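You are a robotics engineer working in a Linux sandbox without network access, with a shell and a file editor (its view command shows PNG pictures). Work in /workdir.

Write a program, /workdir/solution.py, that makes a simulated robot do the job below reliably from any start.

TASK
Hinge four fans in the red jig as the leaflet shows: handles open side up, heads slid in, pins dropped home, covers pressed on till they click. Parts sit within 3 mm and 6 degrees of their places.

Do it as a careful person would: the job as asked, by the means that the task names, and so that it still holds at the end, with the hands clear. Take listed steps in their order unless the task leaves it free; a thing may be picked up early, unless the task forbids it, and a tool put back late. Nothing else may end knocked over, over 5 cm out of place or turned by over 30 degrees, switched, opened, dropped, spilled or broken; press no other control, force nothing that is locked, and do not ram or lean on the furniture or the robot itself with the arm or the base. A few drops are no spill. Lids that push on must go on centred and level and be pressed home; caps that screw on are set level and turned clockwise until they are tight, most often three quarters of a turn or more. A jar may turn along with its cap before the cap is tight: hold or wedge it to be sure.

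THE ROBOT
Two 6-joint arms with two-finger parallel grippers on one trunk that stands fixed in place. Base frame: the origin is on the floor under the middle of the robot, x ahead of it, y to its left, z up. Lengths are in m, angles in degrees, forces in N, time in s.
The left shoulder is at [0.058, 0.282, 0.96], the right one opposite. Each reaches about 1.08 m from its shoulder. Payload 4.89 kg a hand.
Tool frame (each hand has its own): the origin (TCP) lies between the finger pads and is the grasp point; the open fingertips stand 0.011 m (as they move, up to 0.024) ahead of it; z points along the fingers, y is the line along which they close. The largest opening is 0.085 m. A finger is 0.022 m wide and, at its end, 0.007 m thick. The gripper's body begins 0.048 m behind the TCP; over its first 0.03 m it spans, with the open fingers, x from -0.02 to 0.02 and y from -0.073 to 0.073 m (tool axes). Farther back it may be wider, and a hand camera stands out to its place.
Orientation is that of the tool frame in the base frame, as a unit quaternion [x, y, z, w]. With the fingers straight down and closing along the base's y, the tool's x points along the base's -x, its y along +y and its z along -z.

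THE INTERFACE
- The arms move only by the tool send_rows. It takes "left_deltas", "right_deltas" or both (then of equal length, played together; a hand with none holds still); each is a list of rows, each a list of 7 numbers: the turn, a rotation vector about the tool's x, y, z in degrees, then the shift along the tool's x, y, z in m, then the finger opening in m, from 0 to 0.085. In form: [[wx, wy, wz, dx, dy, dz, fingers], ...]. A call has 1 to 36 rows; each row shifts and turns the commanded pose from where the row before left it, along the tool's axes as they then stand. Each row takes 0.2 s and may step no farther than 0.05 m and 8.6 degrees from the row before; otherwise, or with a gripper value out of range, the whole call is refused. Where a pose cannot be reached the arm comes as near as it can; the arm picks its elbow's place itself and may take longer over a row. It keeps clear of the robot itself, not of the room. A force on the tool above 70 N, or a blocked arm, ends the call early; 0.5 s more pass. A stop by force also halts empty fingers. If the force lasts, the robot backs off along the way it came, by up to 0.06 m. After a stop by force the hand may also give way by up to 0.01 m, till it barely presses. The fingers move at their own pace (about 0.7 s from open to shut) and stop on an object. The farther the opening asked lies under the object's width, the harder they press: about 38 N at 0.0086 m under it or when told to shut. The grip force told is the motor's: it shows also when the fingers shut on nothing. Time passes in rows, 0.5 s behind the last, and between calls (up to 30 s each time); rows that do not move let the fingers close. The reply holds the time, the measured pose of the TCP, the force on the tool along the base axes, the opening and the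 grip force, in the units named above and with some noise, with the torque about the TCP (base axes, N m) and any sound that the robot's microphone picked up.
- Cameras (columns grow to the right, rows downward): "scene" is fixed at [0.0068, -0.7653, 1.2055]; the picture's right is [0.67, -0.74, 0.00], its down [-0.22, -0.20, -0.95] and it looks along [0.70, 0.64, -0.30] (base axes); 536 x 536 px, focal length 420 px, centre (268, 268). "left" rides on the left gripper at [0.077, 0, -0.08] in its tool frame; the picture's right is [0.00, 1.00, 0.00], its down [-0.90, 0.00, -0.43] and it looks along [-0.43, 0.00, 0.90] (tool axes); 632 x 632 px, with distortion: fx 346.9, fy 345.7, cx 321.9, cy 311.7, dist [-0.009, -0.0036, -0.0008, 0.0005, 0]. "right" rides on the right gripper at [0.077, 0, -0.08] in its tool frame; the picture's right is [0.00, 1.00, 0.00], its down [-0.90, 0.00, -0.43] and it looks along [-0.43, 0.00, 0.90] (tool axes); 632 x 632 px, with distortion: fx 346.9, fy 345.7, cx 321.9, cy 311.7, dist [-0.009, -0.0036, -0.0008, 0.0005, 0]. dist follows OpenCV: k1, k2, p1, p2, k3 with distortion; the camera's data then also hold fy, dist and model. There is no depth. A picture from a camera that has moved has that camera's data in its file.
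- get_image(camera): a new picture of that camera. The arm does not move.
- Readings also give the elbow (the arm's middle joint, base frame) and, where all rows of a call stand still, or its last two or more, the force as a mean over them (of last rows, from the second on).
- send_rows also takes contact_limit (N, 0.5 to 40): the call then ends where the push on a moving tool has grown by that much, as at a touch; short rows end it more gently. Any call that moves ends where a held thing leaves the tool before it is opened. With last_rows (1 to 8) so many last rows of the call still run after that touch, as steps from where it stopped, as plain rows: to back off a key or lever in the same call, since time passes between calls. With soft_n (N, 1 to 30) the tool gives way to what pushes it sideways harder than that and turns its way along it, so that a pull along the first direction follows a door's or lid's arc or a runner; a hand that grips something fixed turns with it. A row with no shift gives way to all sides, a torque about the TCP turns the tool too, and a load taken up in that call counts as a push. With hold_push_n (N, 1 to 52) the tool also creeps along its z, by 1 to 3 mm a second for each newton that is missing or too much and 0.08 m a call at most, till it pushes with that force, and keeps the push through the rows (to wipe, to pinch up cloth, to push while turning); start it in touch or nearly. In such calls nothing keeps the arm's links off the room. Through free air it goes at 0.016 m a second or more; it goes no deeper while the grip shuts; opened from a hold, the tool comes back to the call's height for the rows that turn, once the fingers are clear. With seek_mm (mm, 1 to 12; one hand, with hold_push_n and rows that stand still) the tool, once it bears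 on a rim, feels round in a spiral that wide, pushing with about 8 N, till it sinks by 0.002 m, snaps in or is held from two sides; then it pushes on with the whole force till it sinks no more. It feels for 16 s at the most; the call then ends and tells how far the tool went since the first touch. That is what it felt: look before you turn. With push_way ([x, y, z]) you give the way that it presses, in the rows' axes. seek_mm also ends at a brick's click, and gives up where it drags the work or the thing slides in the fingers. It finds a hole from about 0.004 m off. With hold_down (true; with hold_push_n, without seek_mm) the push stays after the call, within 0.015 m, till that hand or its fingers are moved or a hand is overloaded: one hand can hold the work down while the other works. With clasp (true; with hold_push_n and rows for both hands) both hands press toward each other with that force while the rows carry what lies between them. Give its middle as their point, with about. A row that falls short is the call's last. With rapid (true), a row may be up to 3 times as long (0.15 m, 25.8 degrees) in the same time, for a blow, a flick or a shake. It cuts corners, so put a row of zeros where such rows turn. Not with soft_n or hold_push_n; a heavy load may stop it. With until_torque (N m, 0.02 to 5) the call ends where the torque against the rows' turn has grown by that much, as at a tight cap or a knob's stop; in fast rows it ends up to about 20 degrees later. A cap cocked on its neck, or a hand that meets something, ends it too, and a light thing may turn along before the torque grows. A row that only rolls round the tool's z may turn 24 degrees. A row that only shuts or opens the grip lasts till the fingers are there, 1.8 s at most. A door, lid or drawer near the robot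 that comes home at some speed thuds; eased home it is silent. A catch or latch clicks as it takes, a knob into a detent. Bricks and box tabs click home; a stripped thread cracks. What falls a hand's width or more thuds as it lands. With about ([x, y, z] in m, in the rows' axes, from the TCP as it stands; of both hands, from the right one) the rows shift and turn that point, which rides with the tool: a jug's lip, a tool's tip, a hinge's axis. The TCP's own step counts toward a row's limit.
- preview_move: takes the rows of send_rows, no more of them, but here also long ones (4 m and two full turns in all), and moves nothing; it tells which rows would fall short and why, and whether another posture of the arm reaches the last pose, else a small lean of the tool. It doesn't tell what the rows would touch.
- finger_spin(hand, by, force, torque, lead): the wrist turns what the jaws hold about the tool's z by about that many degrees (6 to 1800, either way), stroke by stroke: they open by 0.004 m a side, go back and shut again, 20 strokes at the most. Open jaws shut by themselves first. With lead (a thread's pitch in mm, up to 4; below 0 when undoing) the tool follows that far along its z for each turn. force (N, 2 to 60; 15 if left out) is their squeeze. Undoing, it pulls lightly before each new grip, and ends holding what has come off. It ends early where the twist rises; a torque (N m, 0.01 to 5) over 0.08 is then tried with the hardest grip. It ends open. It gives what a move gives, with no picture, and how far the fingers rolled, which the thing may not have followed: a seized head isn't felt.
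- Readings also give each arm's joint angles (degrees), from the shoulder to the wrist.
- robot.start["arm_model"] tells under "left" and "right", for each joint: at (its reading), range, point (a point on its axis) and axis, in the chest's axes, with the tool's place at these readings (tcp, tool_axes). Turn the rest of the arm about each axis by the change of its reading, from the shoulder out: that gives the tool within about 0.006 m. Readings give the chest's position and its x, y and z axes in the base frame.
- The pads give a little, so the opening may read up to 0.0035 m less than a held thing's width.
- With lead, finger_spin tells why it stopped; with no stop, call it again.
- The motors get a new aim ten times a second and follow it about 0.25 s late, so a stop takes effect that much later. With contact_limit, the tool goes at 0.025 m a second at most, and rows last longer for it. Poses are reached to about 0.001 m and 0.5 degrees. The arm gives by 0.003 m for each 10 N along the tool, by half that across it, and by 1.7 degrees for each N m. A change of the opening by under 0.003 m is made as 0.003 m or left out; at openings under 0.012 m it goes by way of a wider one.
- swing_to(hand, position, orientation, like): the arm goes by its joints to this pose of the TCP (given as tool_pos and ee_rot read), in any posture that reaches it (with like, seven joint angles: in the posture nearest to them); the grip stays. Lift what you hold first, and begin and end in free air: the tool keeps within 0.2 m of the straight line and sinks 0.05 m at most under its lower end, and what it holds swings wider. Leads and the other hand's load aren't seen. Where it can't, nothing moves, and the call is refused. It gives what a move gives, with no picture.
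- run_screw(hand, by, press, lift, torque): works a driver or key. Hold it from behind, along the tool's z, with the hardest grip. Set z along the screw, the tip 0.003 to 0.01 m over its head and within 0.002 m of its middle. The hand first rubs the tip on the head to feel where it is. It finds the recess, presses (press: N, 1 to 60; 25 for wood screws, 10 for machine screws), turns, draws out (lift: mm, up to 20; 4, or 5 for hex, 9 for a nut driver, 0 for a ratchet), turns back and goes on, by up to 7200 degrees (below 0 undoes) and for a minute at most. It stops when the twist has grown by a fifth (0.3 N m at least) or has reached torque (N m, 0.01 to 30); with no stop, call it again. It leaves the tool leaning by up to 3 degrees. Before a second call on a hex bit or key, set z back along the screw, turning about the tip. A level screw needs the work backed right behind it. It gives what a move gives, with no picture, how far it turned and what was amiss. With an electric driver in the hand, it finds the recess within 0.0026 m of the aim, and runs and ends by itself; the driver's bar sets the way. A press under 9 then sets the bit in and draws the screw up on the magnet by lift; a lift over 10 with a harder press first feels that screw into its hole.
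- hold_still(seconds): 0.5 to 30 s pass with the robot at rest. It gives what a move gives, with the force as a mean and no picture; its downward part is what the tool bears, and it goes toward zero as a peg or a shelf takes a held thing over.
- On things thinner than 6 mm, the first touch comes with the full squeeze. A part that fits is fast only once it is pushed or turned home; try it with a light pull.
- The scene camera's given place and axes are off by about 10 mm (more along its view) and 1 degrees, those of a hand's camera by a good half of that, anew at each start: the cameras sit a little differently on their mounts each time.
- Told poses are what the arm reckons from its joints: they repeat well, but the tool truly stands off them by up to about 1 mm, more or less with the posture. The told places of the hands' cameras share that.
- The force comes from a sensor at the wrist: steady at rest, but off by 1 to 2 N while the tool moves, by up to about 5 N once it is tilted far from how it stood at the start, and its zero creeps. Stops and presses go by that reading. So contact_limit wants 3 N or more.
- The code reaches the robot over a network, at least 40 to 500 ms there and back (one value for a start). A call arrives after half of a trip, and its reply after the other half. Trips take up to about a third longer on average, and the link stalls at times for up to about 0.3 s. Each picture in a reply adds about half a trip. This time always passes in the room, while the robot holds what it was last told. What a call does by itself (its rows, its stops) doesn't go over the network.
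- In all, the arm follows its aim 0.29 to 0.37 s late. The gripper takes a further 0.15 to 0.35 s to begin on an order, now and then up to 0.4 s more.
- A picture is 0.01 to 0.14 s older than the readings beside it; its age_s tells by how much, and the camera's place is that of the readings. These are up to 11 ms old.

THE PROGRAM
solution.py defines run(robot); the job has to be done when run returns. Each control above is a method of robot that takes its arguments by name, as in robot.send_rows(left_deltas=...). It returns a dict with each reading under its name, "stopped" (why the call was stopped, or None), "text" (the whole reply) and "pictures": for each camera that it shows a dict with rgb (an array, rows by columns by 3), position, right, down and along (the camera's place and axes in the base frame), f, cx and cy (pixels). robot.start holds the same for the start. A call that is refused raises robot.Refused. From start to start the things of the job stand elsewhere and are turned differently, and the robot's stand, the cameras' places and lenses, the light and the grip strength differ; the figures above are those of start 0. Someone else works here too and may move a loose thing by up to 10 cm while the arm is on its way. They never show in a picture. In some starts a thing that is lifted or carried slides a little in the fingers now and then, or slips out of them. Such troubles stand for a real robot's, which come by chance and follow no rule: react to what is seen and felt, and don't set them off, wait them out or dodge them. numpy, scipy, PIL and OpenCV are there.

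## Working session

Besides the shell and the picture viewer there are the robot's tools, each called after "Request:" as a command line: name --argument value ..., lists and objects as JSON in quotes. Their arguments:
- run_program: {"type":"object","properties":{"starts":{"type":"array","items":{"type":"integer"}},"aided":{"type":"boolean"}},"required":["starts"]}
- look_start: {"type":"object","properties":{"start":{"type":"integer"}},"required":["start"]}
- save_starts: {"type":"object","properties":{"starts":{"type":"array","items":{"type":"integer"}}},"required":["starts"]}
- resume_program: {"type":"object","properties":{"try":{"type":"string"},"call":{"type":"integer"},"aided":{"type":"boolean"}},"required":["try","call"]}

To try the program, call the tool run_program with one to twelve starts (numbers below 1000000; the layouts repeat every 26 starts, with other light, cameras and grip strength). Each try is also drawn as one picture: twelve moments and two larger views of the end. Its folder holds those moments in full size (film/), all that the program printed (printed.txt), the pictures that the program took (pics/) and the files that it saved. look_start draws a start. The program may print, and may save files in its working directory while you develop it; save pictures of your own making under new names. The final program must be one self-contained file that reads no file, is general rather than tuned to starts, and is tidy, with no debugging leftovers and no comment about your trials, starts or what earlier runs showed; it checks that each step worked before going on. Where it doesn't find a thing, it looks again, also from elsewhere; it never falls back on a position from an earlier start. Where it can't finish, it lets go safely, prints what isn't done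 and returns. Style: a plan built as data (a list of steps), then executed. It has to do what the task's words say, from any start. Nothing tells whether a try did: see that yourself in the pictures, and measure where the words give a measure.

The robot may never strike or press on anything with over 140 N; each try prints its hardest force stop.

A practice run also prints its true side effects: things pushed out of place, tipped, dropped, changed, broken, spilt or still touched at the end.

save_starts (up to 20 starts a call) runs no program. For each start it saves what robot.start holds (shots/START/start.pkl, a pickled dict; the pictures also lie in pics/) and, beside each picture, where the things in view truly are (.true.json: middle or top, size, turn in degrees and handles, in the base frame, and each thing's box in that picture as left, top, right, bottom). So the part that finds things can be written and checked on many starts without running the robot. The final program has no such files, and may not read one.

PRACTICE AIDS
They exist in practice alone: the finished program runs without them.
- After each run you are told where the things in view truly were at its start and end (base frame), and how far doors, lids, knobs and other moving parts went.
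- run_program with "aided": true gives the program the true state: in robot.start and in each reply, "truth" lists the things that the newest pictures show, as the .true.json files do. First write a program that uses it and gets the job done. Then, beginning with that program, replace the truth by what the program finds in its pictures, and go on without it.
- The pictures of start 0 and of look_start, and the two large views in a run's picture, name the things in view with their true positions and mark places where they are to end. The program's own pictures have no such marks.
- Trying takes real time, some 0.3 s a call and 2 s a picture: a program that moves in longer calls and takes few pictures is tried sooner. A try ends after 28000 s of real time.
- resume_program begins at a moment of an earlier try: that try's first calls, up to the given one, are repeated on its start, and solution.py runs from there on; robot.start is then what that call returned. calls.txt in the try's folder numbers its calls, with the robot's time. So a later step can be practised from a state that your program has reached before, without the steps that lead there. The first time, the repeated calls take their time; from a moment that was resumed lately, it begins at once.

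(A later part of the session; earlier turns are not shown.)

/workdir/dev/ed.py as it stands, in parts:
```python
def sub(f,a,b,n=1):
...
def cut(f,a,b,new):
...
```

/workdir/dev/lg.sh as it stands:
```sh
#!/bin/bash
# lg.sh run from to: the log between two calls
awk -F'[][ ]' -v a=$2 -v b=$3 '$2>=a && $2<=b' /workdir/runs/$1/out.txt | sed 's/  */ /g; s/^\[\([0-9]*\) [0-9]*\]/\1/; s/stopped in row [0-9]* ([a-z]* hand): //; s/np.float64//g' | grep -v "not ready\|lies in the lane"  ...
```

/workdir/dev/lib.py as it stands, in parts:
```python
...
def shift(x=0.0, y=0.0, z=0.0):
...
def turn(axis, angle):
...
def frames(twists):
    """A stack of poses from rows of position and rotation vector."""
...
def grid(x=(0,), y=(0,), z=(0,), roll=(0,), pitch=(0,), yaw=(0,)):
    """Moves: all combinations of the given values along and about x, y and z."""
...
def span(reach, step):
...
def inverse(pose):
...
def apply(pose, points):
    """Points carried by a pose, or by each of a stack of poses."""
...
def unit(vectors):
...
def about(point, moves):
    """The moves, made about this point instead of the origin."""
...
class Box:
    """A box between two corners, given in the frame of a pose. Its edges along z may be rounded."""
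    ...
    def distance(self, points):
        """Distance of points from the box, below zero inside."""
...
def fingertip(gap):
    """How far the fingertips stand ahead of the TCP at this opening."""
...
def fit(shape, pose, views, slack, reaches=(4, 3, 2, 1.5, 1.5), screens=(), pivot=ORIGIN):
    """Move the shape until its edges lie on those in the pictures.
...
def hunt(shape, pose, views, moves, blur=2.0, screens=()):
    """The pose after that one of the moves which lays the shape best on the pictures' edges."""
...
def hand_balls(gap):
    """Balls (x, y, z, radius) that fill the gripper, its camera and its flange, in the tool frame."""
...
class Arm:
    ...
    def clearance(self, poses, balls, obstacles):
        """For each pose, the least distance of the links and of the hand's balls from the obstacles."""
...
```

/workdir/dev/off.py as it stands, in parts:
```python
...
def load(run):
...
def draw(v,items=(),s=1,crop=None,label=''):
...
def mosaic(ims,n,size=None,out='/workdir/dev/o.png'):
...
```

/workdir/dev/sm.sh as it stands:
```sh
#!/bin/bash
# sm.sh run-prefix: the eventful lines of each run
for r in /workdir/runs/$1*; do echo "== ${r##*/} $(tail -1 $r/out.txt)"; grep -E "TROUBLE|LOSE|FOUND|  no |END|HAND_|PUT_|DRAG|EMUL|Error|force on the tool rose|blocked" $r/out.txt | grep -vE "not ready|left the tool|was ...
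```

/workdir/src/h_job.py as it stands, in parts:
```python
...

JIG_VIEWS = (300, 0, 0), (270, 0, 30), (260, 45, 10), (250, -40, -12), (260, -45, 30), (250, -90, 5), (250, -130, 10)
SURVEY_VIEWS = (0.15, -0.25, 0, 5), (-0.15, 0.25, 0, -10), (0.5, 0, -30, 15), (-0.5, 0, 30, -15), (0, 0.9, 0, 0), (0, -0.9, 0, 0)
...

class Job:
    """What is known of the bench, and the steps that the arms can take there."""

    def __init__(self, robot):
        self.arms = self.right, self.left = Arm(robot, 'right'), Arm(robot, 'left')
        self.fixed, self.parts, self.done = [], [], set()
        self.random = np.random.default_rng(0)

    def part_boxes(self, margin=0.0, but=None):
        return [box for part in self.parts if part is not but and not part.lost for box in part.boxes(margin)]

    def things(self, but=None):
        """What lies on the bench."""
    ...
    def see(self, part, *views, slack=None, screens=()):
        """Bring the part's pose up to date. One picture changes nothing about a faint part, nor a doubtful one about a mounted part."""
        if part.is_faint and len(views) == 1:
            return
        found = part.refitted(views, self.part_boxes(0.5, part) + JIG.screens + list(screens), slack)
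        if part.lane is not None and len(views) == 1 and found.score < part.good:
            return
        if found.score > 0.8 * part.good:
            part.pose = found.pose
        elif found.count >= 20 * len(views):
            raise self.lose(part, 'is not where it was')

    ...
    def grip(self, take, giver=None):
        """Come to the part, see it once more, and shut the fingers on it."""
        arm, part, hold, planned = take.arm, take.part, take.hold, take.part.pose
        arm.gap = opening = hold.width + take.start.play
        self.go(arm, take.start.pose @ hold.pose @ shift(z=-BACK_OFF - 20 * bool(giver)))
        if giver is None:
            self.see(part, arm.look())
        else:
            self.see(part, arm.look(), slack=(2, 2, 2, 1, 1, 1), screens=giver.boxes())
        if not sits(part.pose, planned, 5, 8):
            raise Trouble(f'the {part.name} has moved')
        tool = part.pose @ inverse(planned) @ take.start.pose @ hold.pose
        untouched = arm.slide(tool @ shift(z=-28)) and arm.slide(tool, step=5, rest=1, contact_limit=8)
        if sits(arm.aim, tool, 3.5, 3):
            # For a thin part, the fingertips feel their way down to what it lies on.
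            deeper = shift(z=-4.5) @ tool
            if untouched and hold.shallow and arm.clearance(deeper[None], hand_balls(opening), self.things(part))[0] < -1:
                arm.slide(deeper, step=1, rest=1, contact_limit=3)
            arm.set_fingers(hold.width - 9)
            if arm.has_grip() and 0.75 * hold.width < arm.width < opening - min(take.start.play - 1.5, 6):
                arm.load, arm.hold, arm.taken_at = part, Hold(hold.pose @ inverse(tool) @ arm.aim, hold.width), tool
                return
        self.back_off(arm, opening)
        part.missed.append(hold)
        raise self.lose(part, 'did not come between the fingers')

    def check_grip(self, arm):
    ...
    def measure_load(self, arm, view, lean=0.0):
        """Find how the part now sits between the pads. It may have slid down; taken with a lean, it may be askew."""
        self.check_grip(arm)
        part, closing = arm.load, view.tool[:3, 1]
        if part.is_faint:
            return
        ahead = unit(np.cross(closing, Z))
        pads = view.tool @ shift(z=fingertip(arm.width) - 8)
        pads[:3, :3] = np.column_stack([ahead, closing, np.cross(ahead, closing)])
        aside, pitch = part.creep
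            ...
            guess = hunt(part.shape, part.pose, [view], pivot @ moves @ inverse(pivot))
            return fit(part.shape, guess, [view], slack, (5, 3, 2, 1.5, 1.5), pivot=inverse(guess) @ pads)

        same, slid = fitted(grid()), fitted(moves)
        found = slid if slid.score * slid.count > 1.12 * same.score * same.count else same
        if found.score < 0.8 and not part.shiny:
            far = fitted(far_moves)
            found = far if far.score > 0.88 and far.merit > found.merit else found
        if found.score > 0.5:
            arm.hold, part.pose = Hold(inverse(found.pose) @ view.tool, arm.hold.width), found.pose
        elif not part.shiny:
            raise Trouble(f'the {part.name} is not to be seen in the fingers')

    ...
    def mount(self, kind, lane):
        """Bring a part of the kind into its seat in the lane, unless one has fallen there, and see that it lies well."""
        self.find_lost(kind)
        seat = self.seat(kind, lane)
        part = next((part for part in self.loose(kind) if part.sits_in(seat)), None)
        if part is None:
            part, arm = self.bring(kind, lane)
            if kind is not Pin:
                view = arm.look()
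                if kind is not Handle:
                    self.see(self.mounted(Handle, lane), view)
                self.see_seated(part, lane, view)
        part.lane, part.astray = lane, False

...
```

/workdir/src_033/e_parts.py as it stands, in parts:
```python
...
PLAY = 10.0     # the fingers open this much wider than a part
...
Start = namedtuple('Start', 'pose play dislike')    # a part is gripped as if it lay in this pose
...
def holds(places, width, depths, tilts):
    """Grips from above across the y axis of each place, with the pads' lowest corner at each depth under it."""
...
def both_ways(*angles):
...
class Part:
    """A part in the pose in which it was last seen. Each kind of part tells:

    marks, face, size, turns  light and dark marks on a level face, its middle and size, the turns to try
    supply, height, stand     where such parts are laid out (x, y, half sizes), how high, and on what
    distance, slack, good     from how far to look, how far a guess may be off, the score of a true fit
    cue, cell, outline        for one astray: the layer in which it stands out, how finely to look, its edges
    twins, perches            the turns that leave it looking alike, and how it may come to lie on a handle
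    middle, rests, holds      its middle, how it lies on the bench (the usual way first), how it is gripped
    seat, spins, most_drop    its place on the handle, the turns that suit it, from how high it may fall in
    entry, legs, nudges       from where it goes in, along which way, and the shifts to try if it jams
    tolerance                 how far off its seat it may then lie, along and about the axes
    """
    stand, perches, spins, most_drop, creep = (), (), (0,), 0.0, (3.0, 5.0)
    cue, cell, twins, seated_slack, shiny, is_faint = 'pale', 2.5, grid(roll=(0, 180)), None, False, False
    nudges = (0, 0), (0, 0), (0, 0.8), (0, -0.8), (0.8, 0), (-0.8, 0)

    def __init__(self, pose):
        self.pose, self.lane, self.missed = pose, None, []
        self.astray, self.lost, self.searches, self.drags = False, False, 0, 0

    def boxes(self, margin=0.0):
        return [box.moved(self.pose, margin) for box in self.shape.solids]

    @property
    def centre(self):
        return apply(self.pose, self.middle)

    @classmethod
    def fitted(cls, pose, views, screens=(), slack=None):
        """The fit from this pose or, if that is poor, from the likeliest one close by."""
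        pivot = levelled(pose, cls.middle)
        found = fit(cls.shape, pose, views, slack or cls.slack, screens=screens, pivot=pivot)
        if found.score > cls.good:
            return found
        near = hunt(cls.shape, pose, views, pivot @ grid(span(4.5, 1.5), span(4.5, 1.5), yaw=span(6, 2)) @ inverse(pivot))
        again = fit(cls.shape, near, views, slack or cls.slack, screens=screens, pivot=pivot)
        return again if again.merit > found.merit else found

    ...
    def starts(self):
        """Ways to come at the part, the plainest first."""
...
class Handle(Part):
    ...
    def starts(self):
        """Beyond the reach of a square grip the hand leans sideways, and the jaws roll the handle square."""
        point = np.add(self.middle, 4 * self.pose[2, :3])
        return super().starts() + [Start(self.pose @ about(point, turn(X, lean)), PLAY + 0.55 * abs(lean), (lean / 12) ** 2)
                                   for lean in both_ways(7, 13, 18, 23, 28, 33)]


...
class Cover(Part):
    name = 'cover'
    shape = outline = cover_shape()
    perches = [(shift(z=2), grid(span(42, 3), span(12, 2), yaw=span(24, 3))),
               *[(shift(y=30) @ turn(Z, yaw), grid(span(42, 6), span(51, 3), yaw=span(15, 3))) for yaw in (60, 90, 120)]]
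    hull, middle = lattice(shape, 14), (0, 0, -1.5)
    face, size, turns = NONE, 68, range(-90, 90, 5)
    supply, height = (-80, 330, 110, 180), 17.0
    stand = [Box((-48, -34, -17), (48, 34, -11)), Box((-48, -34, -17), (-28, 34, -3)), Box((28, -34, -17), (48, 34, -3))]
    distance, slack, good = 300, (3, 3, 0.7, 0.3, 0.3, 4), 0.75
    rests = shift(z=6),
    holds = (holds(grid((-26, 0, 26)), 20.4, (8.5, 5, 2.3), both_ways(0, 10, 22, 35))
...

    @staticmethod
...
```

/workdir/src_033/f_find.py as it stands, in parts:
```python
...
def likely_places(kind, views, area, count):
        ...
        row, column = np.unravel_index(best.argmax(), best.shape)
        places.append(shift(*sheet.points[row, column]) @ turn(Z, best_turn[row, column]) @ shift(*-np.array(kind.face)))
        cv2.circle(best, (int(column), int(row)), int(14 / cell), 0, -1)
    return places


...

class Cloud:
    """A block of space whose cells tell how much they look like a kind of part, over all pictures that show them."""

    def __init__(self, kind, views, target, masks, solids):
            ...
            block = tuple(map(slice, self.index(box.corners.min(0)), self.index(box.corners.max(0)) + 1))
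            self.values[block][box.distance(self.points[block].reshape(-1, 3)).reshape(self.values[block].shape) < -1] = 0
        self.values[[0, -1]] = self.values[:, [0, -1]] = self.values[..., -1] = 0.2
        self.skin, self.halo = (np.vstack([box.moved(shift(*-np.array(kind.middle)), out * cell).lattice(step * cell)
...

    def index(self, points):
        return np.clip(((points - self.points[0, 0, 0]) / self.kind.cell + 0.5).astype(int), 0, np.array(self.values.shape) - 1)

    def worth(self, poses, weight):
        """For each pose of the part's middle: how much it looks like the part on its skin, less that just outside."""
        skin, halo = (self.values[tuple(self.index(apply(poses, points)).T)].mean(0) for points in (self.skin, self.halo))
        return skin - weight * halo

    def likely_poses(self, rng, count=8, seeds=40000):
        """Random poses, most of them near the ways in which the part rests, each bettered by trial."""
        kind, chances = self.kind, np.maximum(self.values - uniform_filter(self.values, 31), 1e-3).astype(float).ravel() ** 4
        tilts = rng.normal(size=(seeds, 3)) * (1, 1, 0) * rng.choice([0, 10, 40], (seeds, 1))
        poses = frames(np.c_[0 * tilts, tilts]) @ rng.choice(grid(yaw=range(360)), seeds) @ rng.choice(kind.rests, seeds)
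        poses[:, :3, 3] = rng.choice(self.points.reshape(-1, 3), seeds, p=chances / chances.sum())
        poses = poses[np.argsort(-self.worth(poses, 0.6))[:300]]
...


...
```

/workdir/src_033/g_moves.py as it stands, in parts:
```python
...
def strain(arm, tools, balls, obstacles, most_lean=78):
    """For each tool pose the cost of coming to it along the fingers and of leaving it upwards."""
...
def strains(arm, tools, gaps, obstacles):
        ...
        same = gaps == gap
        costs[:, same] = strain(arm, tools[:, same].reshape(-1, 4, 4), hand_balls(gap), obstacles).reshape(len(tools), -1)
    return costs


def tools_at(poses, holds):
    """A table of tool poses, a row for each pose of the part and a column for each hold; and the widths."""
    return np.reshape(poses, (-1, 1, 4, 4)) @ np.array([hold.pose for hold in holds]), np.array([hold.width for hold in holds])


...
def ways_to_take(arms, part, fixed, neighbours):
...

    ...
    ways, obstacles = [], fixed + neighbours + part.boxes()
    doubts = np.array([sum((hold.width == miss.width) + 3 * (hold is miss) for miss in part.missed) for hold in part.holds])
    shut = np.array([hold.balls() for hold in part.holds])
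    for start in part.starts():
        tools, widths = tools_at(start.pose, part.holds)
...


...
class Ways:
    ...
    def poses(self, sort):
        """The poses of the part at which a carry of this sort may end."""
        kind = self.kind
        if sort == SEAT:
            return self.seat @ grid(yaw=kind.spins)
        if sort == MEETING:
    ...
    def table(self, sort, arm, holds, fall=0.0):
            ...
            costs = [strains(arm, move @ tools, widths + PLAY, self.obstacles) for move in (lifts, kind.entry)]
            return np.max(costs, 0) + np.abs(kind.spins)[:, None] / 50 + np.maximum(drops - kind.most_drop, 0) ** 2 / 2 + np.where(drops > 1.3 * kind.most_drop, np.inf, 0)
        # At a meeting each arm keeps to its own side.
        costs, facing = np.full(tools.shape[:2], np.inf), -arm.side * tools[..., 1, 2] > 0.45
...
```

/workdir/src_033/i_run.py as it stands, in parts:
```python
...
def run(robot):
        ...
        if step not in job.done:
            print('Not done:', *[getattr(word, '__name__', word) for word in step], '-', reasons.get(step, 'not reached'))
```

```bash
cd /workdir/dev; cat > e1.py <<'E'
from ed import *
f='e_parts.py'
sub(f,'''        near = hunt(cls.shape, pose, views, pivot @ grid(span(4.5, 1.5), span(4.5, 1.5), yaw=span(6, 2)) @ inverse(pivot))
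''','''        moves = grid(span(4.5, 1.5), span(4.5, 1.5), yaw=span(6, 2))
        near = hunt(cls.shape, pose, views, pivot @ moves @ inverse(pivot))
''')
sub(f,'''        return super().starts() + [Start(self.pose @ about(point, turn(X, lean)), PLAY + 0.55 * abs(lean), (lean / 12) ** 2)
                                   for lean in both_ways(7, 13, 18, 23, 28, 33)]
''','''        leans = [Start(self.pose @ about(point, turn(X, lean)), PLAY + 0.55 * abs(lean), (lean / 12) ** 2)
                 for lean in both_ways(7, 13, 18, 23, 28, 33)]
        return super().starts() + leans
''')
sub(f,'''               *[(shift(y=30) @ turn(Z, yaw), grid(span(42, 6), span(51, 3), yaw=span(15, 3))) for yaw in (60, 90, 120)]]
''','''               *[(shift(y=30) @ turn(Z, yaw), grid(span(42, 6), span(51, 3), yaw=span(15, 3)))
                 for yaw in (60, 90, 120)]]
''')
sub(f,'''    stand = [Box((-48, -34, -17), (48, 34, -11)), Box((-48, -34, -17), (-28, 34, -3)), Box((28, -34, -17), (48, 34, -3))]
''','''    stand = [Box((-48, -34, -17), (48, 34, -11)),
             Box((-48, -34, -17), (-28, 34, -3)), Box((28, -34, -17), (48, 34, -3))]
''')
cut(f,'''    """A part in the pose in which it was last seen. Each''','''    def boxes(self, margin''','''    """A part in the pose in which it was last seen. Each kind of part tells:

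    marks, face, size, turns  light and dark marks on a level face, its middle and size, the turns to try
    supply, height, stand     where such parts are laid out (x, y, half sizes), how high, and on what
    distance, slack, good     from how far to look, how far a guess may be off, the score of a true fit
    shiny, is_faint           whether its edges may fail to show, and whether they are too blurred to measure
    cue, cell, outline        for one astray: the layer in which it stands out, how finely to look, its edges
    twins, perches            the turns that leave it looking alike, and how it may come to lie on a handle
    middle, hull, rests       its middle, points that fill it, how it lies on the bench (the usual way first)
    holds, creep              how it is gripped, and how far it mostly slides and pitches between the pads
    seat, spins, most_drop    its place on the handle, the turns that suit it, from how high it may fall in
    entry, legs, nudges       from where it goes in, along which way, and the shifts to try if it jams
    tolerance, seated_slack   how far off its seat it may then lie, and how far off a guess may be there
    forces, press_from        the forces to try in pressing it home, and the height from which to come down
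    """
    stand, perches, spins, most_drop, creep = (), (), (0,), 0.0, (3.0, 5.0)
    cue, cell, twins, seated_slack, shiny, is_faint = 'pale', 2.5, grid(roll=(0, 180)), None, False, False
    nudges = (0, 0), (0, 0), (0, 0.8), (0, -0.8), (0.8, 0), (-0.8, 0)

    def __init__(self, pose):
        self.pose, self.lane = pose, None
        self.astray, self.lost = False, False               # found away from its place; not found yet
        self.missed, self.searches, self.drags = [], 0, 0   # holds that failed; how often sought and moved

''')
f='f_find.py'
sub(f,'''        places.append(shift(*sheet.points[row, column]) @ turn(Z, best_turn[row, column]) @ shift(*-np.array(kind.face)))
''','''        face = shift(*sheet.points[row, column]) @ turn(Z, best_turn[row, column])
        places.append(face @ shift(*-np.array(kind.face)))
''')
sub(f,'''            self.values[block][box.distance(self.points[block].reshape(-1, 3)).reshape(self.values[block].shape) < -1] = 0
''','''            inside = box.distance(self.points[block].reshape(-1, 3)) < -1
            self.values[block][inside.reshape(self.values[block].shape)] = 0
''')
sub(f,'''        return np.clip(((points - self.points[0, 0, 0]) / self.kind.cell + 0.5).astype(int), 0, np.array(self.values.shape) - 1)
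''','''        cells = ((points - self.points[0, 0, 0]) / self.kind.cell + 0.5).astype(int)
        return np.clip(cells, 0, np.array(self.values.shape) - 1)
''')
sub(f,'''        skin, halo = (self.values[tuple(self.index(apply(poses, points)).T)].mean(0) for points in (self.skin, self.halo))
''','''        skin, halo = (self.values[tuple(self.index(apply(poses, points)).T)].mean(0)
                      for points in (self.skin, self.halo))
''')
sub(f,'''        kind, chances = self.kind, np.maximum(self.values - uniform_filter(self.values, 31), 1e-3).astype(float).ravel() ** 4
''','''        kind = self.kind
        chances = np.maximum(self.values - uniform_filter(self.values, 31), 1e-3).astype(float).ravel() ** 4
''')
sub(f,'''        poses = frames(np.c_[0 * tilts, tilts]) @ rng.choice(grid(yaw=range(360)), seeds) @ rng.choice(kind.rests, seeds)
''','''        rests = rng.choice(grid(yaw=range(360)), seeds) @ rng.choice(kind.rests, seeds)
        poses = frames(np.c_[0 * tilts, tilts]) @ rests
''')
sub(f,'''class Cloud:
''','''def find_in_hand(part, view, gap, lean):
    """The fit of a part between the pads. It may have slid and pitched there; taken with a lean, it may be askew."""
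    closing = view.tool[:3, 1]
    ahead = unit(np.cross(closing, Z))
    pads = view.tool @ shift(z=fingertip(gap) - 8)
    pads[:3, :3] = np.column_stack([ahead, closing, np.cross(ahead, closing)])
    (aside, pitch), depth = part.creep, part.holds[0].width + 8
    slack = [aside, 0.5, 4, 1.5, pitch, 1]
    near = grid(span(aside, aside), z=np.arange(-depth, 4, 1.5), pitch=span(3 * pitch, 0.6 * pitch))
    if abs(lean) > 3:
        slack[1], slack[3] = 2, 5
        near = grid(span(3, 3), span(4, 1), span(6, 2), span(abs(lean), abs(lean) / 10), span(4, 4))

    def fitted(moves):
        pivot = inverse(part.pose) @ pads
        guess = hunt(part.shape, part.pose, [view], pivot @ moves @ inverse(pivot))
        return fit(part.shape, guess, [view], slack, (5, 3, 2, 1.5, 1.5), pivot=inverse(guess) @ pads)

    same, slid = fitted(grid()), fitted(near)
    found = slid if slid.score * slid.count > 1.12 * same.score * same.count else same
    if found.score > 0.8 or part.shiny:
        return found
    far = fitted(grid(span(36, 4), z=np.arange(-depth - 8, 12, 2), pitch=span(48, 4)))
    return far if far.score > 0.88 and far.merit > found.merit else found


class Cloud:
''')
f='g_moves.py'
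sub(f,'''        costs[:, same] = strain(arm, tools[:, same].reshape(-1, 4, 4), hand_balls(gap), obstacles).reshape(len(tools), -1)
''','''        found = strain(arm, tools[:, same].reshape(-1, 4, 4), hand_balls(gap), obstacles)
        costs[:, same] = found.reshape(len(tools), -1)
''')
sub(f,'''    return np.reshape(poses, (-1, 1, 4, 4)) @ np.array([hold.pose for hold in holds]), np.array([hold.width for hold in holds])
''','''    tools = np.reshape(poses, (-1, 1, 4, 4)) @ np.array([hold.pose for hold in holds])
    return tools, np.array([hold.width for hold in holds])
''')
sub(f,'''    doubts = np.array([sum((hold.width == miss.width) + 3 * (hold is miss) for miss in part.missed) for hold in part.holds])
''','''    doubts = np.array([sum((hold.width == miss.width) + 3 * (hold is miss) for miss in part.missed)
                       for hold in part.holds])
''')
sub(f,'''            return np.max(costs, 0) + np.abs(kind.spins)[:, None] / 50 + np.maximum(drops - kind.most_drop, 0) ** 2 / 2 + np.where(drops > 1.3 * kind.most_drop, np.inf, 0)
''','''            too_high = np.where(drops > 1.3 * kind.most_drop, np.inf, np.maximum(drops - kind.most_drop, 0) ** 2 / 2)
            return np.max(costs, 0) + np.abs(kind.spins)[:, None] / 50 + too_high
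''')
f='h_job.py'
cut(f,'JIG_VIEWS =','''

class Job''','''# Viewpoints end in a yaw and a tilt; before these stands the distance, or the aim in half sizes of the supply.
JIG_VIEWS = (300, 0, 0), (270, 0, 30), (260, 45, 10), (250, -40, -12), (260, -45, 30), (250, -90, 5), (250, -130, 10)
SURVEY_VIEWS = ((0.15, -0.25, 0, 5), (-0.15, 0.25, 0, -10), (0.5, 0, -30, 15), (-0.5, 0, 30, -15),
                (0, 0.9, 0, 0), (0, -0.9, 0, 0))
SEARCH_VIEWS = (0, -20), (0, 15), (70, 8), (-70, 8), (140, 0), (-140, 0), (35, -5), (-35, -5)
''')
sub(f,'''        """Bring the part's pose up to date. One picture changes nothing about a faint part, nor a doubtful one about a mounted part."""
''','''        """Bring the part's pose up to date.

        One picture changes nothing about a faint part, and one doubtful picture nothing about a mounted part.
        """
''')
sub(f,'''            if untouched and hold.shallow and arm.clearance(deeper[None], hand_balls(opening), self.things(part))[0] < -1:
''','''            room = arm.clearance(deeper[None], hand_balls(opening), self.things(part))[0]
            if untouched and hold.shallow and room < -1:
''')
cut(f,'''        """Find how the part now sits between the pads.''','''        if found.score > 0.5:''','''        """See that the part is still held, and how it now sits between the pads."""
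        self.check_grip(arm)
        part = arm.load
        if part.is_faint:
            return
        found = find_in_hand(part, view, arm.width, lean)
''')
sub(f,'''"""Bring a part of the kind into its seat in the lane, unless one has fallen there, and see that it lies well."""''','''"""Bring a part into its seat in the lane, unless one has fallen there, and see that it lies well."""''')
sub('i_run.py','''            print('Not done:', *[getattr(word, '__name__', word) for word in step], '-', reasons.get(step, 'not reached'))
''','''            words = [getattr(word, '__name__', word) for word in step]
            print('Not done:', *words, '-', reasons.get(step, 'not reached'))
''')
E
python3 e1.py; cd ..; ./build.sh common;  awk 'length>120 {print FILENAME":"FNR": "length}' src/[a-z]_*.py
```

```text
2217 solution.py
```

Request:
run_program --starts '[35,36,37,38,39,40,41,42]'

```text
start 35: the program ran to its end; ended at 839 s after 362 calls; force stops 0; side effects: none; picture: runs/035_start35/film.png
truly, at the start (base frame, m): open fan handle middle [0.888, -0.051, 0.779], turned 4.0 degrees; loose fan head middle [0.749, -0.517, 0.792], turned -3.0 degrees; hinge pin middle [0.69, -0.226, 0.78], turned -90.0 degrees; open fan handle middle [0.86, 0.011, 0.779], turned 5.0 degrees; loose fan head middle [0.874, -0.524, 0.792], turned -3.0 degrees; hinge pin middle [0.691, -0.266, 0.78], turned -90.0 degrees; open fan handle middle [0.893, 0.078, 0.779], turned -170.0 degrees; loose fan head middle [0.744, -0.607, 0.792], turned -3.0 degrees; hinge pin middle [0.691, -0.306, 0.78], turned -90.0 degrees; open fan handle middle [0.947, 0.19, 0.779], turned -58.0 degrees; loose fan head middle [0.869, -0.614, 0.792], turned -3.0 degrees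; hinge pin middle [0.691, -0.346, 0.78], turned -90.0 degrees; grey handle cover middle [0.711, -0.024, 0.774], turned -4.0 degrees; grey handle cover middle [0.715, 0.027, 0.774], turned -4.0 degrees; grey handle cover middle [0.718, 0.078, 0.774], turned -4.0 degrees; grey handle cover middle [0.722, 0.129, 0.774], turned -5.0 degrees
truly, at the end (base frame, m): open fan handle middle [0.809, -0.405, 0.794], turned 0.0 degrees; loose fan head middle [0.886, -0.23, 0.794], turned 0.0 degrees; open fan handle middle [0.809, -0.315, 0.794], turned 0.0 degrees; loose fan head middle [0.886, -0.139, 0.794], turned 0.0 degrees; hinge pin middle [0.855, -0.225, 0.797], turned -85.0 degrees; open fan handle middle [0.809, -0.225, 0.794], turned 0.0 degrees; loose fan head middle [0.886, -0.41, 0.794], turned 0.0 degrees; hinge pin middle [0.855, -0.315, 0.797], turned -84.0 degrees; open fan handle middle [0.809, -0.135, 0.794], turned 0.0 degrees; loose fan head middle [0.886, -0.319, 0.794], turned -1.0 degrees; grey handle cover middle [0.809, -0.405, 0.814], turned 1.0 degrees; grey handle cover middle [0.809, -0.315, 0.814], turned 1.0 degrees; grey handle cover middle [0.809, -0.225, 0.814], turned 0.0 degrees; grey handle cover middle [0.809, -0.135, 0.814], turned 1.0 degrees; spray bottle trigger middle [0.82, 0.386, 0.985], turned to -0.0 degrees (shut 0.0, open 20.0); pin block middle [0.691, -0.286, 0.769], turned -90.0 degrees
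truly, parts that move: kitchen scale tare button slides from 0 (shut) to 2 (open) mm: -0 at the start, -0 to -0 on the way, -0 at the end; spray bottle trigger turns from 0 (shut) to 20 (open) degrees: -0 at the start, -0 to -0 on the way, -0 at the end

start 36: the program ran to its end; ended at 776 s after 360 calls; force stops 0; side effects: none; picture: runs/035_start36/film.png
truly, at the start (base frame, m): open fan handle middle [0.873, 0.058, 0.779], turned -10.0 degrees; loose fan head middle [0.811, -0.439, 0.792], turned 7.0 degrees; hinge pin middle [0.683, -0.139, 0.78], turned -82.0 degrees; open fan handle middle [0.919, 0.107, 0.779], turned 2.0 degrees; loose fan head middle [0.935, -0.424, 0.792], turned 7.0 degrees; hinge pin middle [0.688, -0.178, 0.78], turned -82.0 degrees; open fan handle middle [1.0, 0.179, 0.779], turned 35.0 degrees; loose fan head middle [0.822, -0.529, 0.792], turned 7.0 degrees; hinge pin middle [0.693, -0.218, 0.78], turned -82.0 degrees; open fan handle middle [0.877, 0.271, 0.779], turned 152.0 degrees; loose fan head middle [0.946, -0.514, 0.792], turned 7.0 degrees; hinge pin middle [0.699, -0.258, 0.78], turned -82.0 degrees; grey handle cover middle [0.73, 0.059, 0.774], turned 1.0 degrees; grey handle cover middle [0.729, 0.11, 0.774], turned 2.0 degrees; grey handle cover middle [0.728, 0.161, 0.774], turned 2.0 degrees; grey handle cover middle [0.727, 0.212, 0.774], turned 0.0 degrees
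truly, at the end (base frame, m): open fan handle middle [0.809, -0.305, 0.794], turned 0.0 degrees; loose fan head middle [0.886, -0.13, 0.794], turned -1.0 degrees; open fan handle middle [0.809, -0.216, 0.794], turned 0.0 degrees; loose fan head middle [0.886, -0.04, 0.794], turned 0.0 degrees; open fan handle middle [0.809, -0.126, 0.794], turned 0.0 degrees; loose fan head middle [0.886, -0.31, 0.794], turned -1.0 degrees; open fan handle middle [0.808, -0.035, 0.794], turned 0.0 degrees; loose fan head middle [0.886, -0.22, 0.794], turned 0.0 degrees; grey handle cover middle [0.809, -0.305, 0.814], turned 1.0 degrees; grey handle cover middle [0.809, -0.216, 0.814], turned 0.0 degrees; grey handle cover middle [0.809, -0.126, 0.814], turned 0.0 degrees; grey handle cover middle [0.808, -0.035, 0.814], turned 0.0 degrees; spray bottle middle [0.82, 0.45, 0.895], turned -90.0 degrees
truly, parts that move: kitchen scale tare button slides from 0 (shut) to 2 (open) mm: -0 at the start, -0 to -0 on the way, -0 at the end; spray bottle trigger turns from 0 (shut) to 20 (open) degrees: -0 at the start, -0 to -0 on the way, -0 at the end

start 37: the program ran to its end; ended at 893 s after 407 calls; force stops 0; side effects: none; picture: runs/035_start37/film.png
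truly, at the start (base frame, m): open fan handle middle [0.906, 0.105, 0.779], turned 1.0 degrees; loose fan head middle [0.737, -0.364, 0.792], turned -12.0 degrees; hinge pin middle [0.705, -0.068, 0.78], turned -91.0 degrees; open fan handle middle [0.967, 0.192, 0.779], turned 19.0 degrees; loose fan head middle [0.859, -0.39, 0.792], turned -12.0 degrees; hinge pin middle [0.704, -0.108, 0.78], turned -91.0 degrees; open fan handle middle [1.025, 0.329, 0.779], turned -141.0 degrees; loose fan head middle [0.718, -0.452, 0.792], turned -12.0 degrees; hinge pin middle [0.704, -0.148, 0.78], turned -91.0 degrees; open fan handle middle [0.859, 0.315, 0.779], turned 126.0 degrees; loose fan head middle [0.84, -0.478, 0.792], turned -12.0 degrees; hinge pin middle [0.703, -0.188, 0.78], turned -91.0 degrees; grey handle cover middle [0.736, 0.102, 0.774], turned 2.0 degrees; grey handle cover middle [0.734, 0.153, 0.774], turned 3.0 degrees; grey handle cover middle [0.732, 0.204, 0.774], turned 3.0 degrees; grey handle cover middle [0.73, 0.255, 0.774], turned 1.0 degrees
truly, at the end (base frame, m): open fan handle middle [0.808, -0.255, 0.794], turned 0.0 degrees; loose fan head middle [0.886, -0.08, 0.794], turned 0.0 degrees; open fan handle middle [0.809, -0.165, 0.794], turned 0.0 degrees; loose fan head middle [0.886, 0.01, 0.794], turned 1.0 degrees; open fan handle middle [0.809, 0.015, 0.794], turned -1.0 degrees; loose fan head middle [0.886, -0.259, 0.794], turned 0.0 degrees; open fan handle middle [0.808, -0.075, 0.794], turned 0.0 degrees; loose fan head middle [0.886, -0.17, 0.794], turned 0.0 degrees; grey handle cover middle [0.808, -0.255, 0.814], turned 1.0 degrees; grey handle cover middle [0.809, -0.165, 0.814], turned 0.0 degrees; grey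 handle cover middle [0.808, -0.075, 0.814], turned 1.0 degrees; grey handle cover middle [0.809, 0.015, 0.814], turned 0.0 degrees; spray bottle middle [0.82, 0.5, 0.895], turned -90.0 degrees
truly, parts that move: kitchen scale tare button slides from 0 (shut) to 2 (open) mm: -0 at the start, -0 to -0 on the way, -0 at the end; spray bottle trigger turns from 0 (shut) to 20 (open) degrees: -0 at the start, -0 to -0 on the way, -0 at the end

start 38: the program ran to its end; ended at 773 s after 368 calls; force stops 0; side effects: none; picture: runs/035_start38/film.png
truly, at the start (base frame, m): open fan handle middle [0.858, 0.276, 0.779], turned -4.0 degrees; loose fan head middle [0.614, -0.421, 0.792], turned 0.0 degrees; hinge pin middle [0.59, -0.14, 0.78], turned -101.0 degrees; open fan handle middle [0.788, 0.093, 0.779], turned 2.0 degrees; loose fan head middle [0.739, -0.421, 0.792], turned 0.0 degrees; hinge pin middle [0.582, -0.179, 0.78], turned -101.0 degrees; open fan handle middle [0.652, 0.302, 0.779], turned -127.0 degrees; loose fan head middle [0.614, -0.511, 0.792], turned 0.0 degrees; hinge pin middle [0.575, -0.218, 0.78], turned -101.0 degrees; open fan handle middle [0.909, 0.194, 0.779], turned -39.0 degrees; loose fan head middle [0.739, -0.511, 0.792], turned 0.0 degrees; hinge pin middle [0.568, -0.258, 0.78], turned -101.0 degrees; grey handle cover middle [0.635, 0.059, 0.774], turned 0.0 degrees; grey handle cover middle [0.635, 0.11, 0.774], turned 0.0 degrees; grey handle cover middle [0.635, 0.161, 0.774], turned 0.0 degrees; grey handle cover middle [0.635, 0.212, 0.774], turned -1.0 degrees
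truly, at the end (base frame, m): open fan handle middle [0.709, -0.035, 0.794], turned 0.0 degrees; loose fan head middle [0.786, -0.13, 0.794], turned -1.0 degrees; open fan handle middle [0.709, -0.305, 0.794], turned 0.0 degrees; loose fan head middle [0.786, -0.04, 0.794], turned 0.0 degrees; open fan handle middle [0.709, -0.215, 0.794], turned 1.0 degrees; loose fan head middle [0.786, -0.31, 0.794], turned 0.0 degrees; open fan handle middle [0.709, -0.125, 0.794], turned 0.0 degrees; loose fan head middle [0.786, -0.219, 0.794], turned -1.0 degrees; grey handle cover middle [0.709, -0.305, 0.814], turned 0.0 degrees; grey handle cover middle [0.709, -0.215, 0.814], turned 1.0 degrees; grey handle cover middle [0.709, -0.125, 0.814], turned 0.0 degrees; grey handle cover middle [0.709, -0.035, 0.814], turned 0.0 degrees; spray bottle trigger middle [0.72, 0.487, 0.985], turned to -0.0 degrees (shut 0.0, open 20.0); spray bottle middle [0.72, 0.45, 0.895], turned -90.0 degrees; head rest middle [0.678, -0.466, 0.772], turned -90.0 degrees; pin block middle [0.579, -0.199, 0.769], turned -101.0 degrees
truly, parts that move: spray bottle trigger turns from 0 (shut) to 20 (open) degrees: -0 at the start, -0 to -0 on the way, -0 at the end; kitchen scale tare button slides from 0 (shut) to 2 (open) mm: -0 at the start, -0 to -0 on the way, -0 at the end

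start 39: the program ran to its end; ended at 793 s after 360 calls; force stops 0; side effects: none; picture: runs/035_start39/film.png
truly, at the start (base frame, m): open fan handle middle [0.906, 0.106, 0.779], turned -3.0 degrees; loose fan head middle [0.822, -0.401, 0.792], turned 7.0 degrees; hinge pin middle [0.683, -0.069, 0.78], turned -88.0 degrees; open fan handle middle [1.021, 0.233, 0.779], turned -66.0 degrees; loose fan head middle [0.946, -0.385, 0.792], turned 7.0 degrees; hinge pin middle [0.685, -0.109, 0.78], turned -88.0 degrees; open fan handle middle [0.883, 0.221, 0.779], turned -22.0 degrees; loose fan head middle [0.833, -0.49, 0.792], turned 7.0 degrees; hinge pin middle [0.686, -0.149, 0.78], turned -88.0 degrees; open fan handle middle [0.872, 0.35, 0.779], turned 167.0 degrees; loose fan head middle [0.957, -0.474, 0.792], turned 7.0 degrees; hinge pin middle [0.688, -0.189, 0.78], turned -88.0 degrees; grey handle cover middle [0.749, 0.102, 0.774], turned 5.0 degrees; grey handle cover middle [0.745, 0.153, 0.774], turned 6.0 degrees; grey handle cover middle [0.74, 0.204, 0.774], turned 6.0 degrees; grey handle cover middle [0.735, 0.254, 0.774], turned 4.0 degrees
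truly, at the end (base frame, m): open fan handle middle [0.809, -0.255, 0.794], turned 0.0 degrees; loose fan head middle [0.886, -0.079, 0.794], turned 0.0 degrees; open fan handle middle [0.809, -0.075, 0.794], turned 0.0 degrees; loose fan head middle [0.886, 0.011, 0.794], turned 0.0 degrees; open fan handle middle [0.809, -0.165, 0.794], turned 0.0 degrees; loose fan head middle [0.886, -0.26, 0.794], turned 0.0 degrees; open fan handle middle [0.809, 0.015, 0.794], turned 0.0 degrees; loose fan head middle [0.886, -0.17, 0.794], turned 0.0 degrees; grey handle cover middle [0.809, -0.255, 0.814], turned 0.0 degrees; grey handle cover middle [0.809, -0.165, 0.814], turned 0.0 degrees; grey handle cover middle [0.809, -0.075, 0.814], turned 0.0 degrees; grey handle cover middle [0.809, 0.015, 0.814], turned 0.0 degrees; spray bottle middle [0.82, 0.5, 0.895], turned -90.0 degrees
truly, parts that move: kitchen scale tare button slides from 0 (shut) to 2 (open) mm: -0 at the start, -0 to -0 on the way, -0 at the end; spray bottle trigger turns from 0 (shut) to 20 (open) degrees: -0 at the start, -0 to -0 on the way, -0 at the end

start 40: the program ran to its end; ended at 876 s after 380 calls; force stops 0; side effects: none; picture: runs/035_start40/film.png
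truly, at the start (base frame, m): open fan handle middle [0.754, 0.353, 0.779], turned -29.0 degrees; loose fan head middle [0.804, -0.374, 0.792], turned -5.0 degrees; hinge pin middle [0.685, -0.068, 0.78], turned -91.0 degrees; open fan handle middle [0.898, 0.117, 0.779], turned -1.0 degrees; loose fan head middle [0.929, -0.385, 0.792], turned -5.0 degrees; hinge pin middle [0.684, -0.108, 0.78], turned -91.0 degrees; open fan handle middle [0.963, 0.192, 0.779], turned 179.0 degrees; loose fan head middle [0.797, -0.464, 0.792], turned -5.0 degrees; hinge pin middle [0.684, -0.148, 0.78], turned -91.0 degrees; open fan handle middle [1.052, 0.299, 0.779], turned -122.0 degrees; loose fan head middle [0.921, -0.475, 0.792], turned -5.0 degrees; hinge pin middle [0.683, -0.188, 0.78], turned -91.0 degrees; grey handle cover middle [0.755, 0.12, 0.774], turned 1.0 degrees; grey handle cover middle [0.754, 0.171, 0.774], turned 2.0 degrees; grey handle cover middle [0.753, 0.222, 0.774], turned 1.0 degrees; grey handle cover middle [0.752, 0.273, 0.774], turned 0.0 degrees
truly, at the end (base frame, m): open fan handle middle [0.808, -0.166, 0.794], turned 0.0 degrees; loose fan head middle [0.886, 0.01, 0.794], turned 0.0 degrees; open fan handle middle [0.809, -0.255, 0.794], turned 0.0 degrees; loose fan head middle [0.886, -0.08, 0.794], turned 1.0 degrees; open fan handle middle [0.809, -0.075, 0.794], turned 0.0 degrees; loose fan head middle [0.886, -0.17, 0.794], turned 0.0 degrees; open fan handle middle [0.809, 0.015, 0.794], turned 0.0 degrees; loose fan head middle [0.886, -0.26, 0.794], turned -1.0 degrees; grey handle cover middle [0.809, -0.255, 0.814], turned 0.0 degrees; grey handle cover middle [0.808, -0.166, 0.814], turned 1.0 degrees; grey handle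 cover middle [0.809, -0.075, 0.814], turned 0.0 degrees; grey handle cover middle [0.809, 0.015, 0.814], turned 1.0 degrees; spray bottle middle [0.82, 0.5, 0.895], turned -90.0 degrees
truly, parts that move: kitchen scale tare button slides from 0 (shut) to 2 (open) mm: -0 at the start, -0 to -0 on the way, -0 at the end; spray bottle trigger turns from 0 (shut) to 20 (open) degrees: -0 at the start, -0 to -0 on the way, -0 at the end

start 41: the program ran to its end; ended at 2669 s after 824 calls; force stops 0; side effects: none; picture: runs/035_start41/film.png
truly, at the start (base frame, m): open fan handle middle [0.789, 0.202, 0.779], turned 94.0 degrees; loose fan head middle [0.772, -0.549, 0.792], turned -3.0 degrees; hinge pin middle [0.657, -0.281, 0.78], turned -93.0 degrees; open fan handle middle [0.817, 0.002, 0.779], turned 171.0 degrees; loose fan head middle [0.897, -0.554, 0.792], turned -3.0 degrees; hinge pin middle [0.655, -0.321, 0.78], turned -93.0 degrees; open fan handle middle [0.935, 0.092, 0.779], turned -77.0 degrees; loose fan head middle [0.768, -0.639, 0.792], turned -3.0 degrees; hinge pin middle [0.654, -0.361, 0.78], turned -93.0 degrees; open fan handle middle [0.828, 0.084, 0.779], turned -4.0 degrees; loose fan head middle [0.893, -0.644, 0.792], turned -3.0 degrees; hinge pin middle [0.652, -0.401, 0.78], turned -93.0 degrees; grey handle cover middle [0.674, -0.036, 0.774], turned -10.0 degrees; grey handle cover middle [0.682, 0.014, 0.774], turned -9.0 degrees; grey handle cover middle [0.69, 0.064, 0.774], turned -9.0 degrees; grey handle cover middle [0.699, 0.115, 0.774], turned -10.0 degrees
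truly, at the end (base frame, m): open fan handle middle [0.759, -0.225, 0.794], turned 0.0 degrees; loose fan head middle [0.836, -0.229, 0.794], turned 0.0 degrees; open fan handle middle [0.759, -0.405, 0.794], turned 1.0 degrees; loose fan head middle [0.836, -0.32, 0.794], turned -1.0 degrees; hinge pin middle [0.655, -0.321, 0.78], turned -93.0 degrees; open fan handle middle [0.864, 0.157, 0.779], turned -75.0 degrees; loose fan head middle [0.836, -0.41, 0.794], turned -1.0 degrees; open fan handle middle [0.759, -0.315, 0.794], turned 0.0 degrees; loose fan head middle [0.893, -0.644, 0.792], turned -3.0 degrees; grey handle cover middle [0.759, -0.405, 0.814], turned 1.0 degrees; grey handle cover middle [0.759, -0.315, 0.814], turned 1.0 degrees; grey handle cover middle [0.759, -0.225, 0.814], turned 0.0 degrees; grey handle cover middle [0.699, 0.115, 0.774], turned -10.0 degrees; spray bottle middle [0.77, 0.35, 0.895], turned -90.0 degrees; pin block middle [0.654, -0.341, 0.769], turned -93.0 degrees
truly, parts that move: kitchen scale tare button slides from 0 (shut) to 2 (open) mm: -0 at the start, -0 to -0 on the way, -0 at the end; spray bottle trigger turns from 0 (shut) to 20 (open) degrees: -0 at the start, -0 to -0 on the way, -0 at the end; carton flap turns from 0 (shut) to 150 (open) degrees: 100 at the start, 100 to 100 on the way, 100 at the end; carton flap turns from 0 (shut) to 150 (open) degrees: 100 at the start, 100 to 100 on the way, 100 at the end; carton flap turns from 0 (shut) to 150 (open) degrees: 100 at the start, 100 to 100 on the way, 100 at the end; fan head turns from 0 (shut) to 80 (open) degrees: -0 at the start, -0 to -0 on the way, -0 at the end
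Not done: mount Handle 135.0 - no loose handle is within reach
Not done: mount Head 135.0 - the lane is not ready for it
Not done: mount Pin 135.0 - the lane is not ready for it
Not done: press_home Pin 135.0 - the lane is not ready for it
Not done: mount Cover 135.0 - the lane is not ready for it
Not done: press_home Cover 135.0 - the lane is not ready for it

start 42: the program ran to its end; ended at 902 s after 369 calls; force stops 0; side effects: none; picture: runs/035_start42/film.png
truly, at the start (base frame, m): open fan handle middle [0.797, 0.015, 0.779], turned -2.0 degrees; loose fan head middle [0.628, -0.488, 0.792], turned 4.0 degrees; hinge pin middle [0.573, -0.187, 0.78], turned -87.0 degrees; open fan handle middle [0.783, 0.087, 0.779], turned 7.0 degrees; loose fan head middle [0.753, -0.478, 0.792], turned 4.0 degrees; hinge pin middle [0.575, -0.227, 0.78], turned -87.0 degrees; open fan handle middle [0.642, 0.253, 0.779], turned 152.0 degrees; loose fan head middle [0.635, -0.578, 0.792], turned 4.0 degrees; hinge pin middle [0.577, -0.267, 0.78], turned -87.0 degrees; open fan handle middle [0.936, 0.137, 0.779], turned -58.0 degrees; loose fan head middle [0.76, -0.568, 0.792], turned 4.0 degrees; hinge pin middle [0.58, -0.307, 0.78], turned -87.0 degrees; grey handle cover middle [0.629, 0.02, 0.774], turned 6.0 degrees; grey handle cover middle [0.624, 0.071, 0.774], turned 6.0 degrees; grey handle cover middle [0.619, 0.122, 0.774], turned 6.0 degrees; grey handle cover middle [0.614, 0.172, 0.774], turned 5.0 degrees
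truly, at the end (base frame, m): open fan handle middle [0.709, -0.355, 0.794], turned 0.0 degrees; loose fan head middle [0.786, -0.18, 0.794], turned 0.0 degrees; open fan handle middle [0.709, -0.265, 0.794], turned 0.0 degrees; loose fan head middle [0.786, -0.089, 0.794], turned 0.0 degrees; open fan handle middle [0.709, -0.175, 0.794], turned 0.0 degrees; loose fan head middle [0.786, -0.359, 0.794], turned 0.0 degrees; open fan handle middle [0.709, -0.085, 0.794], turned 0.0 degrees; loose fan head middle [0.786, -0.269, 0.794], turned 0.0 degrees; grey handle cover middle [0.709, -0.355, 0.814], turned 1.0 degrees; grey handle cover middle [0.709, -0.265, 0.814], turned -1.0 degrees; grey handle cover middle [0.709, -0.175, 0.814], turned 0.0 degrees; grey handle cover middle [0.709, -0.085, 0.814], turned -1.0 degrees; spray bottle middle [0.72, 0.4, 0.895], turned -90.0 degrees; pin block middle [0.576, -0.247, 0.769], turned -87.0 degrees; head rest middle [0.695, -0.528, 0.772], turned -86.0 degrees
truly, parts that move: spray bottle trigger turns from 0 (shut) to 20 (open) degrees: -0 at the start, -0 to -0 on the way, -0 at the end; kitchen scale tare button slides from 0 (shut) to 2 (open) mm: -0 at the start, -0 to -0 on the way, -0 at the end
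```

```bash
cd /workdir; N=12 dev/sm.sh 035; W=190 N=40 dev/lg.sh 035_start41 40 170; grep "jig" runs/035_start41/out.txt | tail -2
```

```text
== 035_start35 [362 839] RESULT 32 of 32
== 035_start36 [360 776] RESULT 32 of 32
107 END ('spot', (7.4)) [ 20. 260. 0. 0. 0. 90.]
== 035_start37 [407 893] RESULT 32 of 32
106 FOUND handle v34-38 [ 50. 435. 15.] [ 49.6 436.7 -0.1 -0.1 0.1 125.9]
129 END ('spot', (8.1)) [ 47. 260. 0. 0. 0. 120.]
143 FOUND handle v45-49 [134. 350. 15.] [134.7 378. -0.2 -0.1 0. 177.9]
150 END ('spot', (7.6)) [ 47. 260. 0. 0. 0. 120.]
== 035_start38 [368 773] RESULT 32 of 32
== 035_start39 [360 793] RESULT 32 of 32
105 END ('spot', (7.3)) [ 47. 260. 0. 0. 0. 120.]
== 035_start40 [380 876] RESULT 32 of 32
95 END ('spot', (8.0)) [ 47. 260. 0. 0. 0. -120.]
121 END ('spot', (7.7)) [ 47. 260. 0. 0. 0. -120.]
== 035_start41 [824 2669] RESULT 26 of 32
58 LOSE handle None [ 80. 370. 0. 0. 0. 0.] is not with the others None
68 FOUND handle v28-32 [ 80. 370. 15.] [177.3 362.3 -0.3 -0.2 0.5 -77. ]
68 FOUND handle v28-32 [ 80. 370. 15.] [ 71.1 353.4 -0.5 0.2 0. -4.5]
68 FOUND handle v28-32 [ 80. 370. 15.] [ 32.1 471.1 -0.1 0.3 -0.3 94.1]
68 no handle v28-32 [ 80. 370. 15.] 
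78 no handle v33-37 [177. 362. 15.] 
88 FOUND handle v38-42 [ 32. 471. 15.] [ 32.5 471.3 0.1 0.3 -0.3 94.1]
88 no handle v38-42 [ 32. 471. 15.] 
98 no handle v43-47 [200. 250. 15.] 
108 no handle v48-52 [-50. 250. 15.] 
119 LOSE handle None [ 32.5 471.3 0.1 0.3 -0.3 94.1] is not where it was (0.58, 665)
119 FOUND handle v53-57 [200. 500. 15.] [178.3 361.4 -0.1 -0. 0.1 -77.3]
== 035_start42 [369 902] RESULT 32 of 32
201 FOUND pin v58-62 [-125. 32. 15.] [-135.8 32.5 37.2 -0. 0. -0. ]
44 STEP survey cover
48 survey cover [(-75, 285, 17, -9), (-67, 335, 17, -9), (-58, 386, 17, -11), (-84, 234, 16, -10)]
48 STEP survey handle
58 LOSE handle None [ 80. 370. 0. 0. 0. 0.] is not with the others None
58 LOSE handle None [ 80. 370. 0. 0. 0. 0.] is not with the others None
58 LOSE handle None [ 80. 370. 0. 0. 0. 0.] is not with the others None
58 LOSE handle None [ 80. 370. 0. 0. 0. 0.] is not with the others None
58 survey handle []
58 STEP mount handle -135.0
58 SEARCH handle [ 80. 370. 0. 0. 0. 0.] from v 28
68 FOUND handle v28-32 [ 80. 370. 15.] [177.3 362.3 -0.3 -0.2 0.5 -77. ]
68 FOUND handle v28-32 [ 80. 370. 15.] [ 71.1 353.4 -0.5 0.2 0. -4.5]
68 FOUND handle v28-32 [ 80. 370. 15.] [ 32.1 471.1 -0.1 0.3 -0.3 94.1]
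68 no handle v28-32 [ 80. 370. 15.] 
68 no handle v28-32 [ 80. 370. 15.] 
78 no handle v33-37 [177. 362. 15.] 
78 no handle v33-37 [177. 362. 15.] 
88 FOUND handle v38-42 [ 32. 471. 15.] [ 32.5 471.3 0.1 0.3 -0.3 94.1]
88 no handle v38-42 [ 32. 471. 15.] 
88 no handle v38-42 [ 32. 471. 15.] 
98 no handle v43-47 [200. 250. 15.] 
98 no handle v43-47 [200. 250. 15.] 
108 no handle v48-52 [-50. 250. 15.] 
108 no handle v48-52 [-50. 250. 15.] 
119 LOSE handle None [ 32.5 471.3 0.1 0.3 -0.3 94.1] is not where it was (0.58, 665)
119 FOUND handle v53-57 [200. 500. 15.] [178.3 361.4 -0.1 -0. 0.1 -77.3]
119 no handle v53-57 [200. 500. 15.] 
119 no handle v53-57 [200. 500. 15.] 
129 no handle v58-62 [178. 361. 15.] 
129 no handle v58-62 [178. 361. 15.] 
139 FOUND handle v63-67 [-50. 500. 15.] [ 32.8 471.9 0.5 -0.1 -0.1 94. ]
139 no handle v63-67 [-50. 500. 15.] 
139 no handle v63-67 [-50. 500. 15.] 
149 FOUND handle v68-72 [ 33. 472. 15.] [ 32.5 471.3 -0. 0.4 -0.2 94.1]
149 no handle v68-72 [ 33. 472. 15.] 
149 no handle v68-72 [ 33. 472. 15.] 
160 FOUND handle v73-77 [200. 0. 15.] [175.6 362.9 -0.3 -0.2 0.1 -77.2]
160 no handle v73-77 [200. 0. 15.] 
160 no handle v73-77 [200. 0. 15.] 
[824 2669] right jig [ 758.88 -268.63  759.52    0.14   -0.01   -0.02] mount [ 0.75 -1.78 16.24 -0.36 -0.31  0.83]
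[824 2669] left jig [ 760.64 -269.05  759.75   -0.03   -0.12    0.46] mount [-2.03 -1.19 -5.84  0.16  0.28 -0.38]
```

```bash
cd /workdir/dev; python3 - <<'E'
from off import *
V=load('035_start41')
ims=[draw(V[n]) for n in (20,22,23,24,28,29)]
mosaic(ims,3,520)
E
```

```text
(no output)
```

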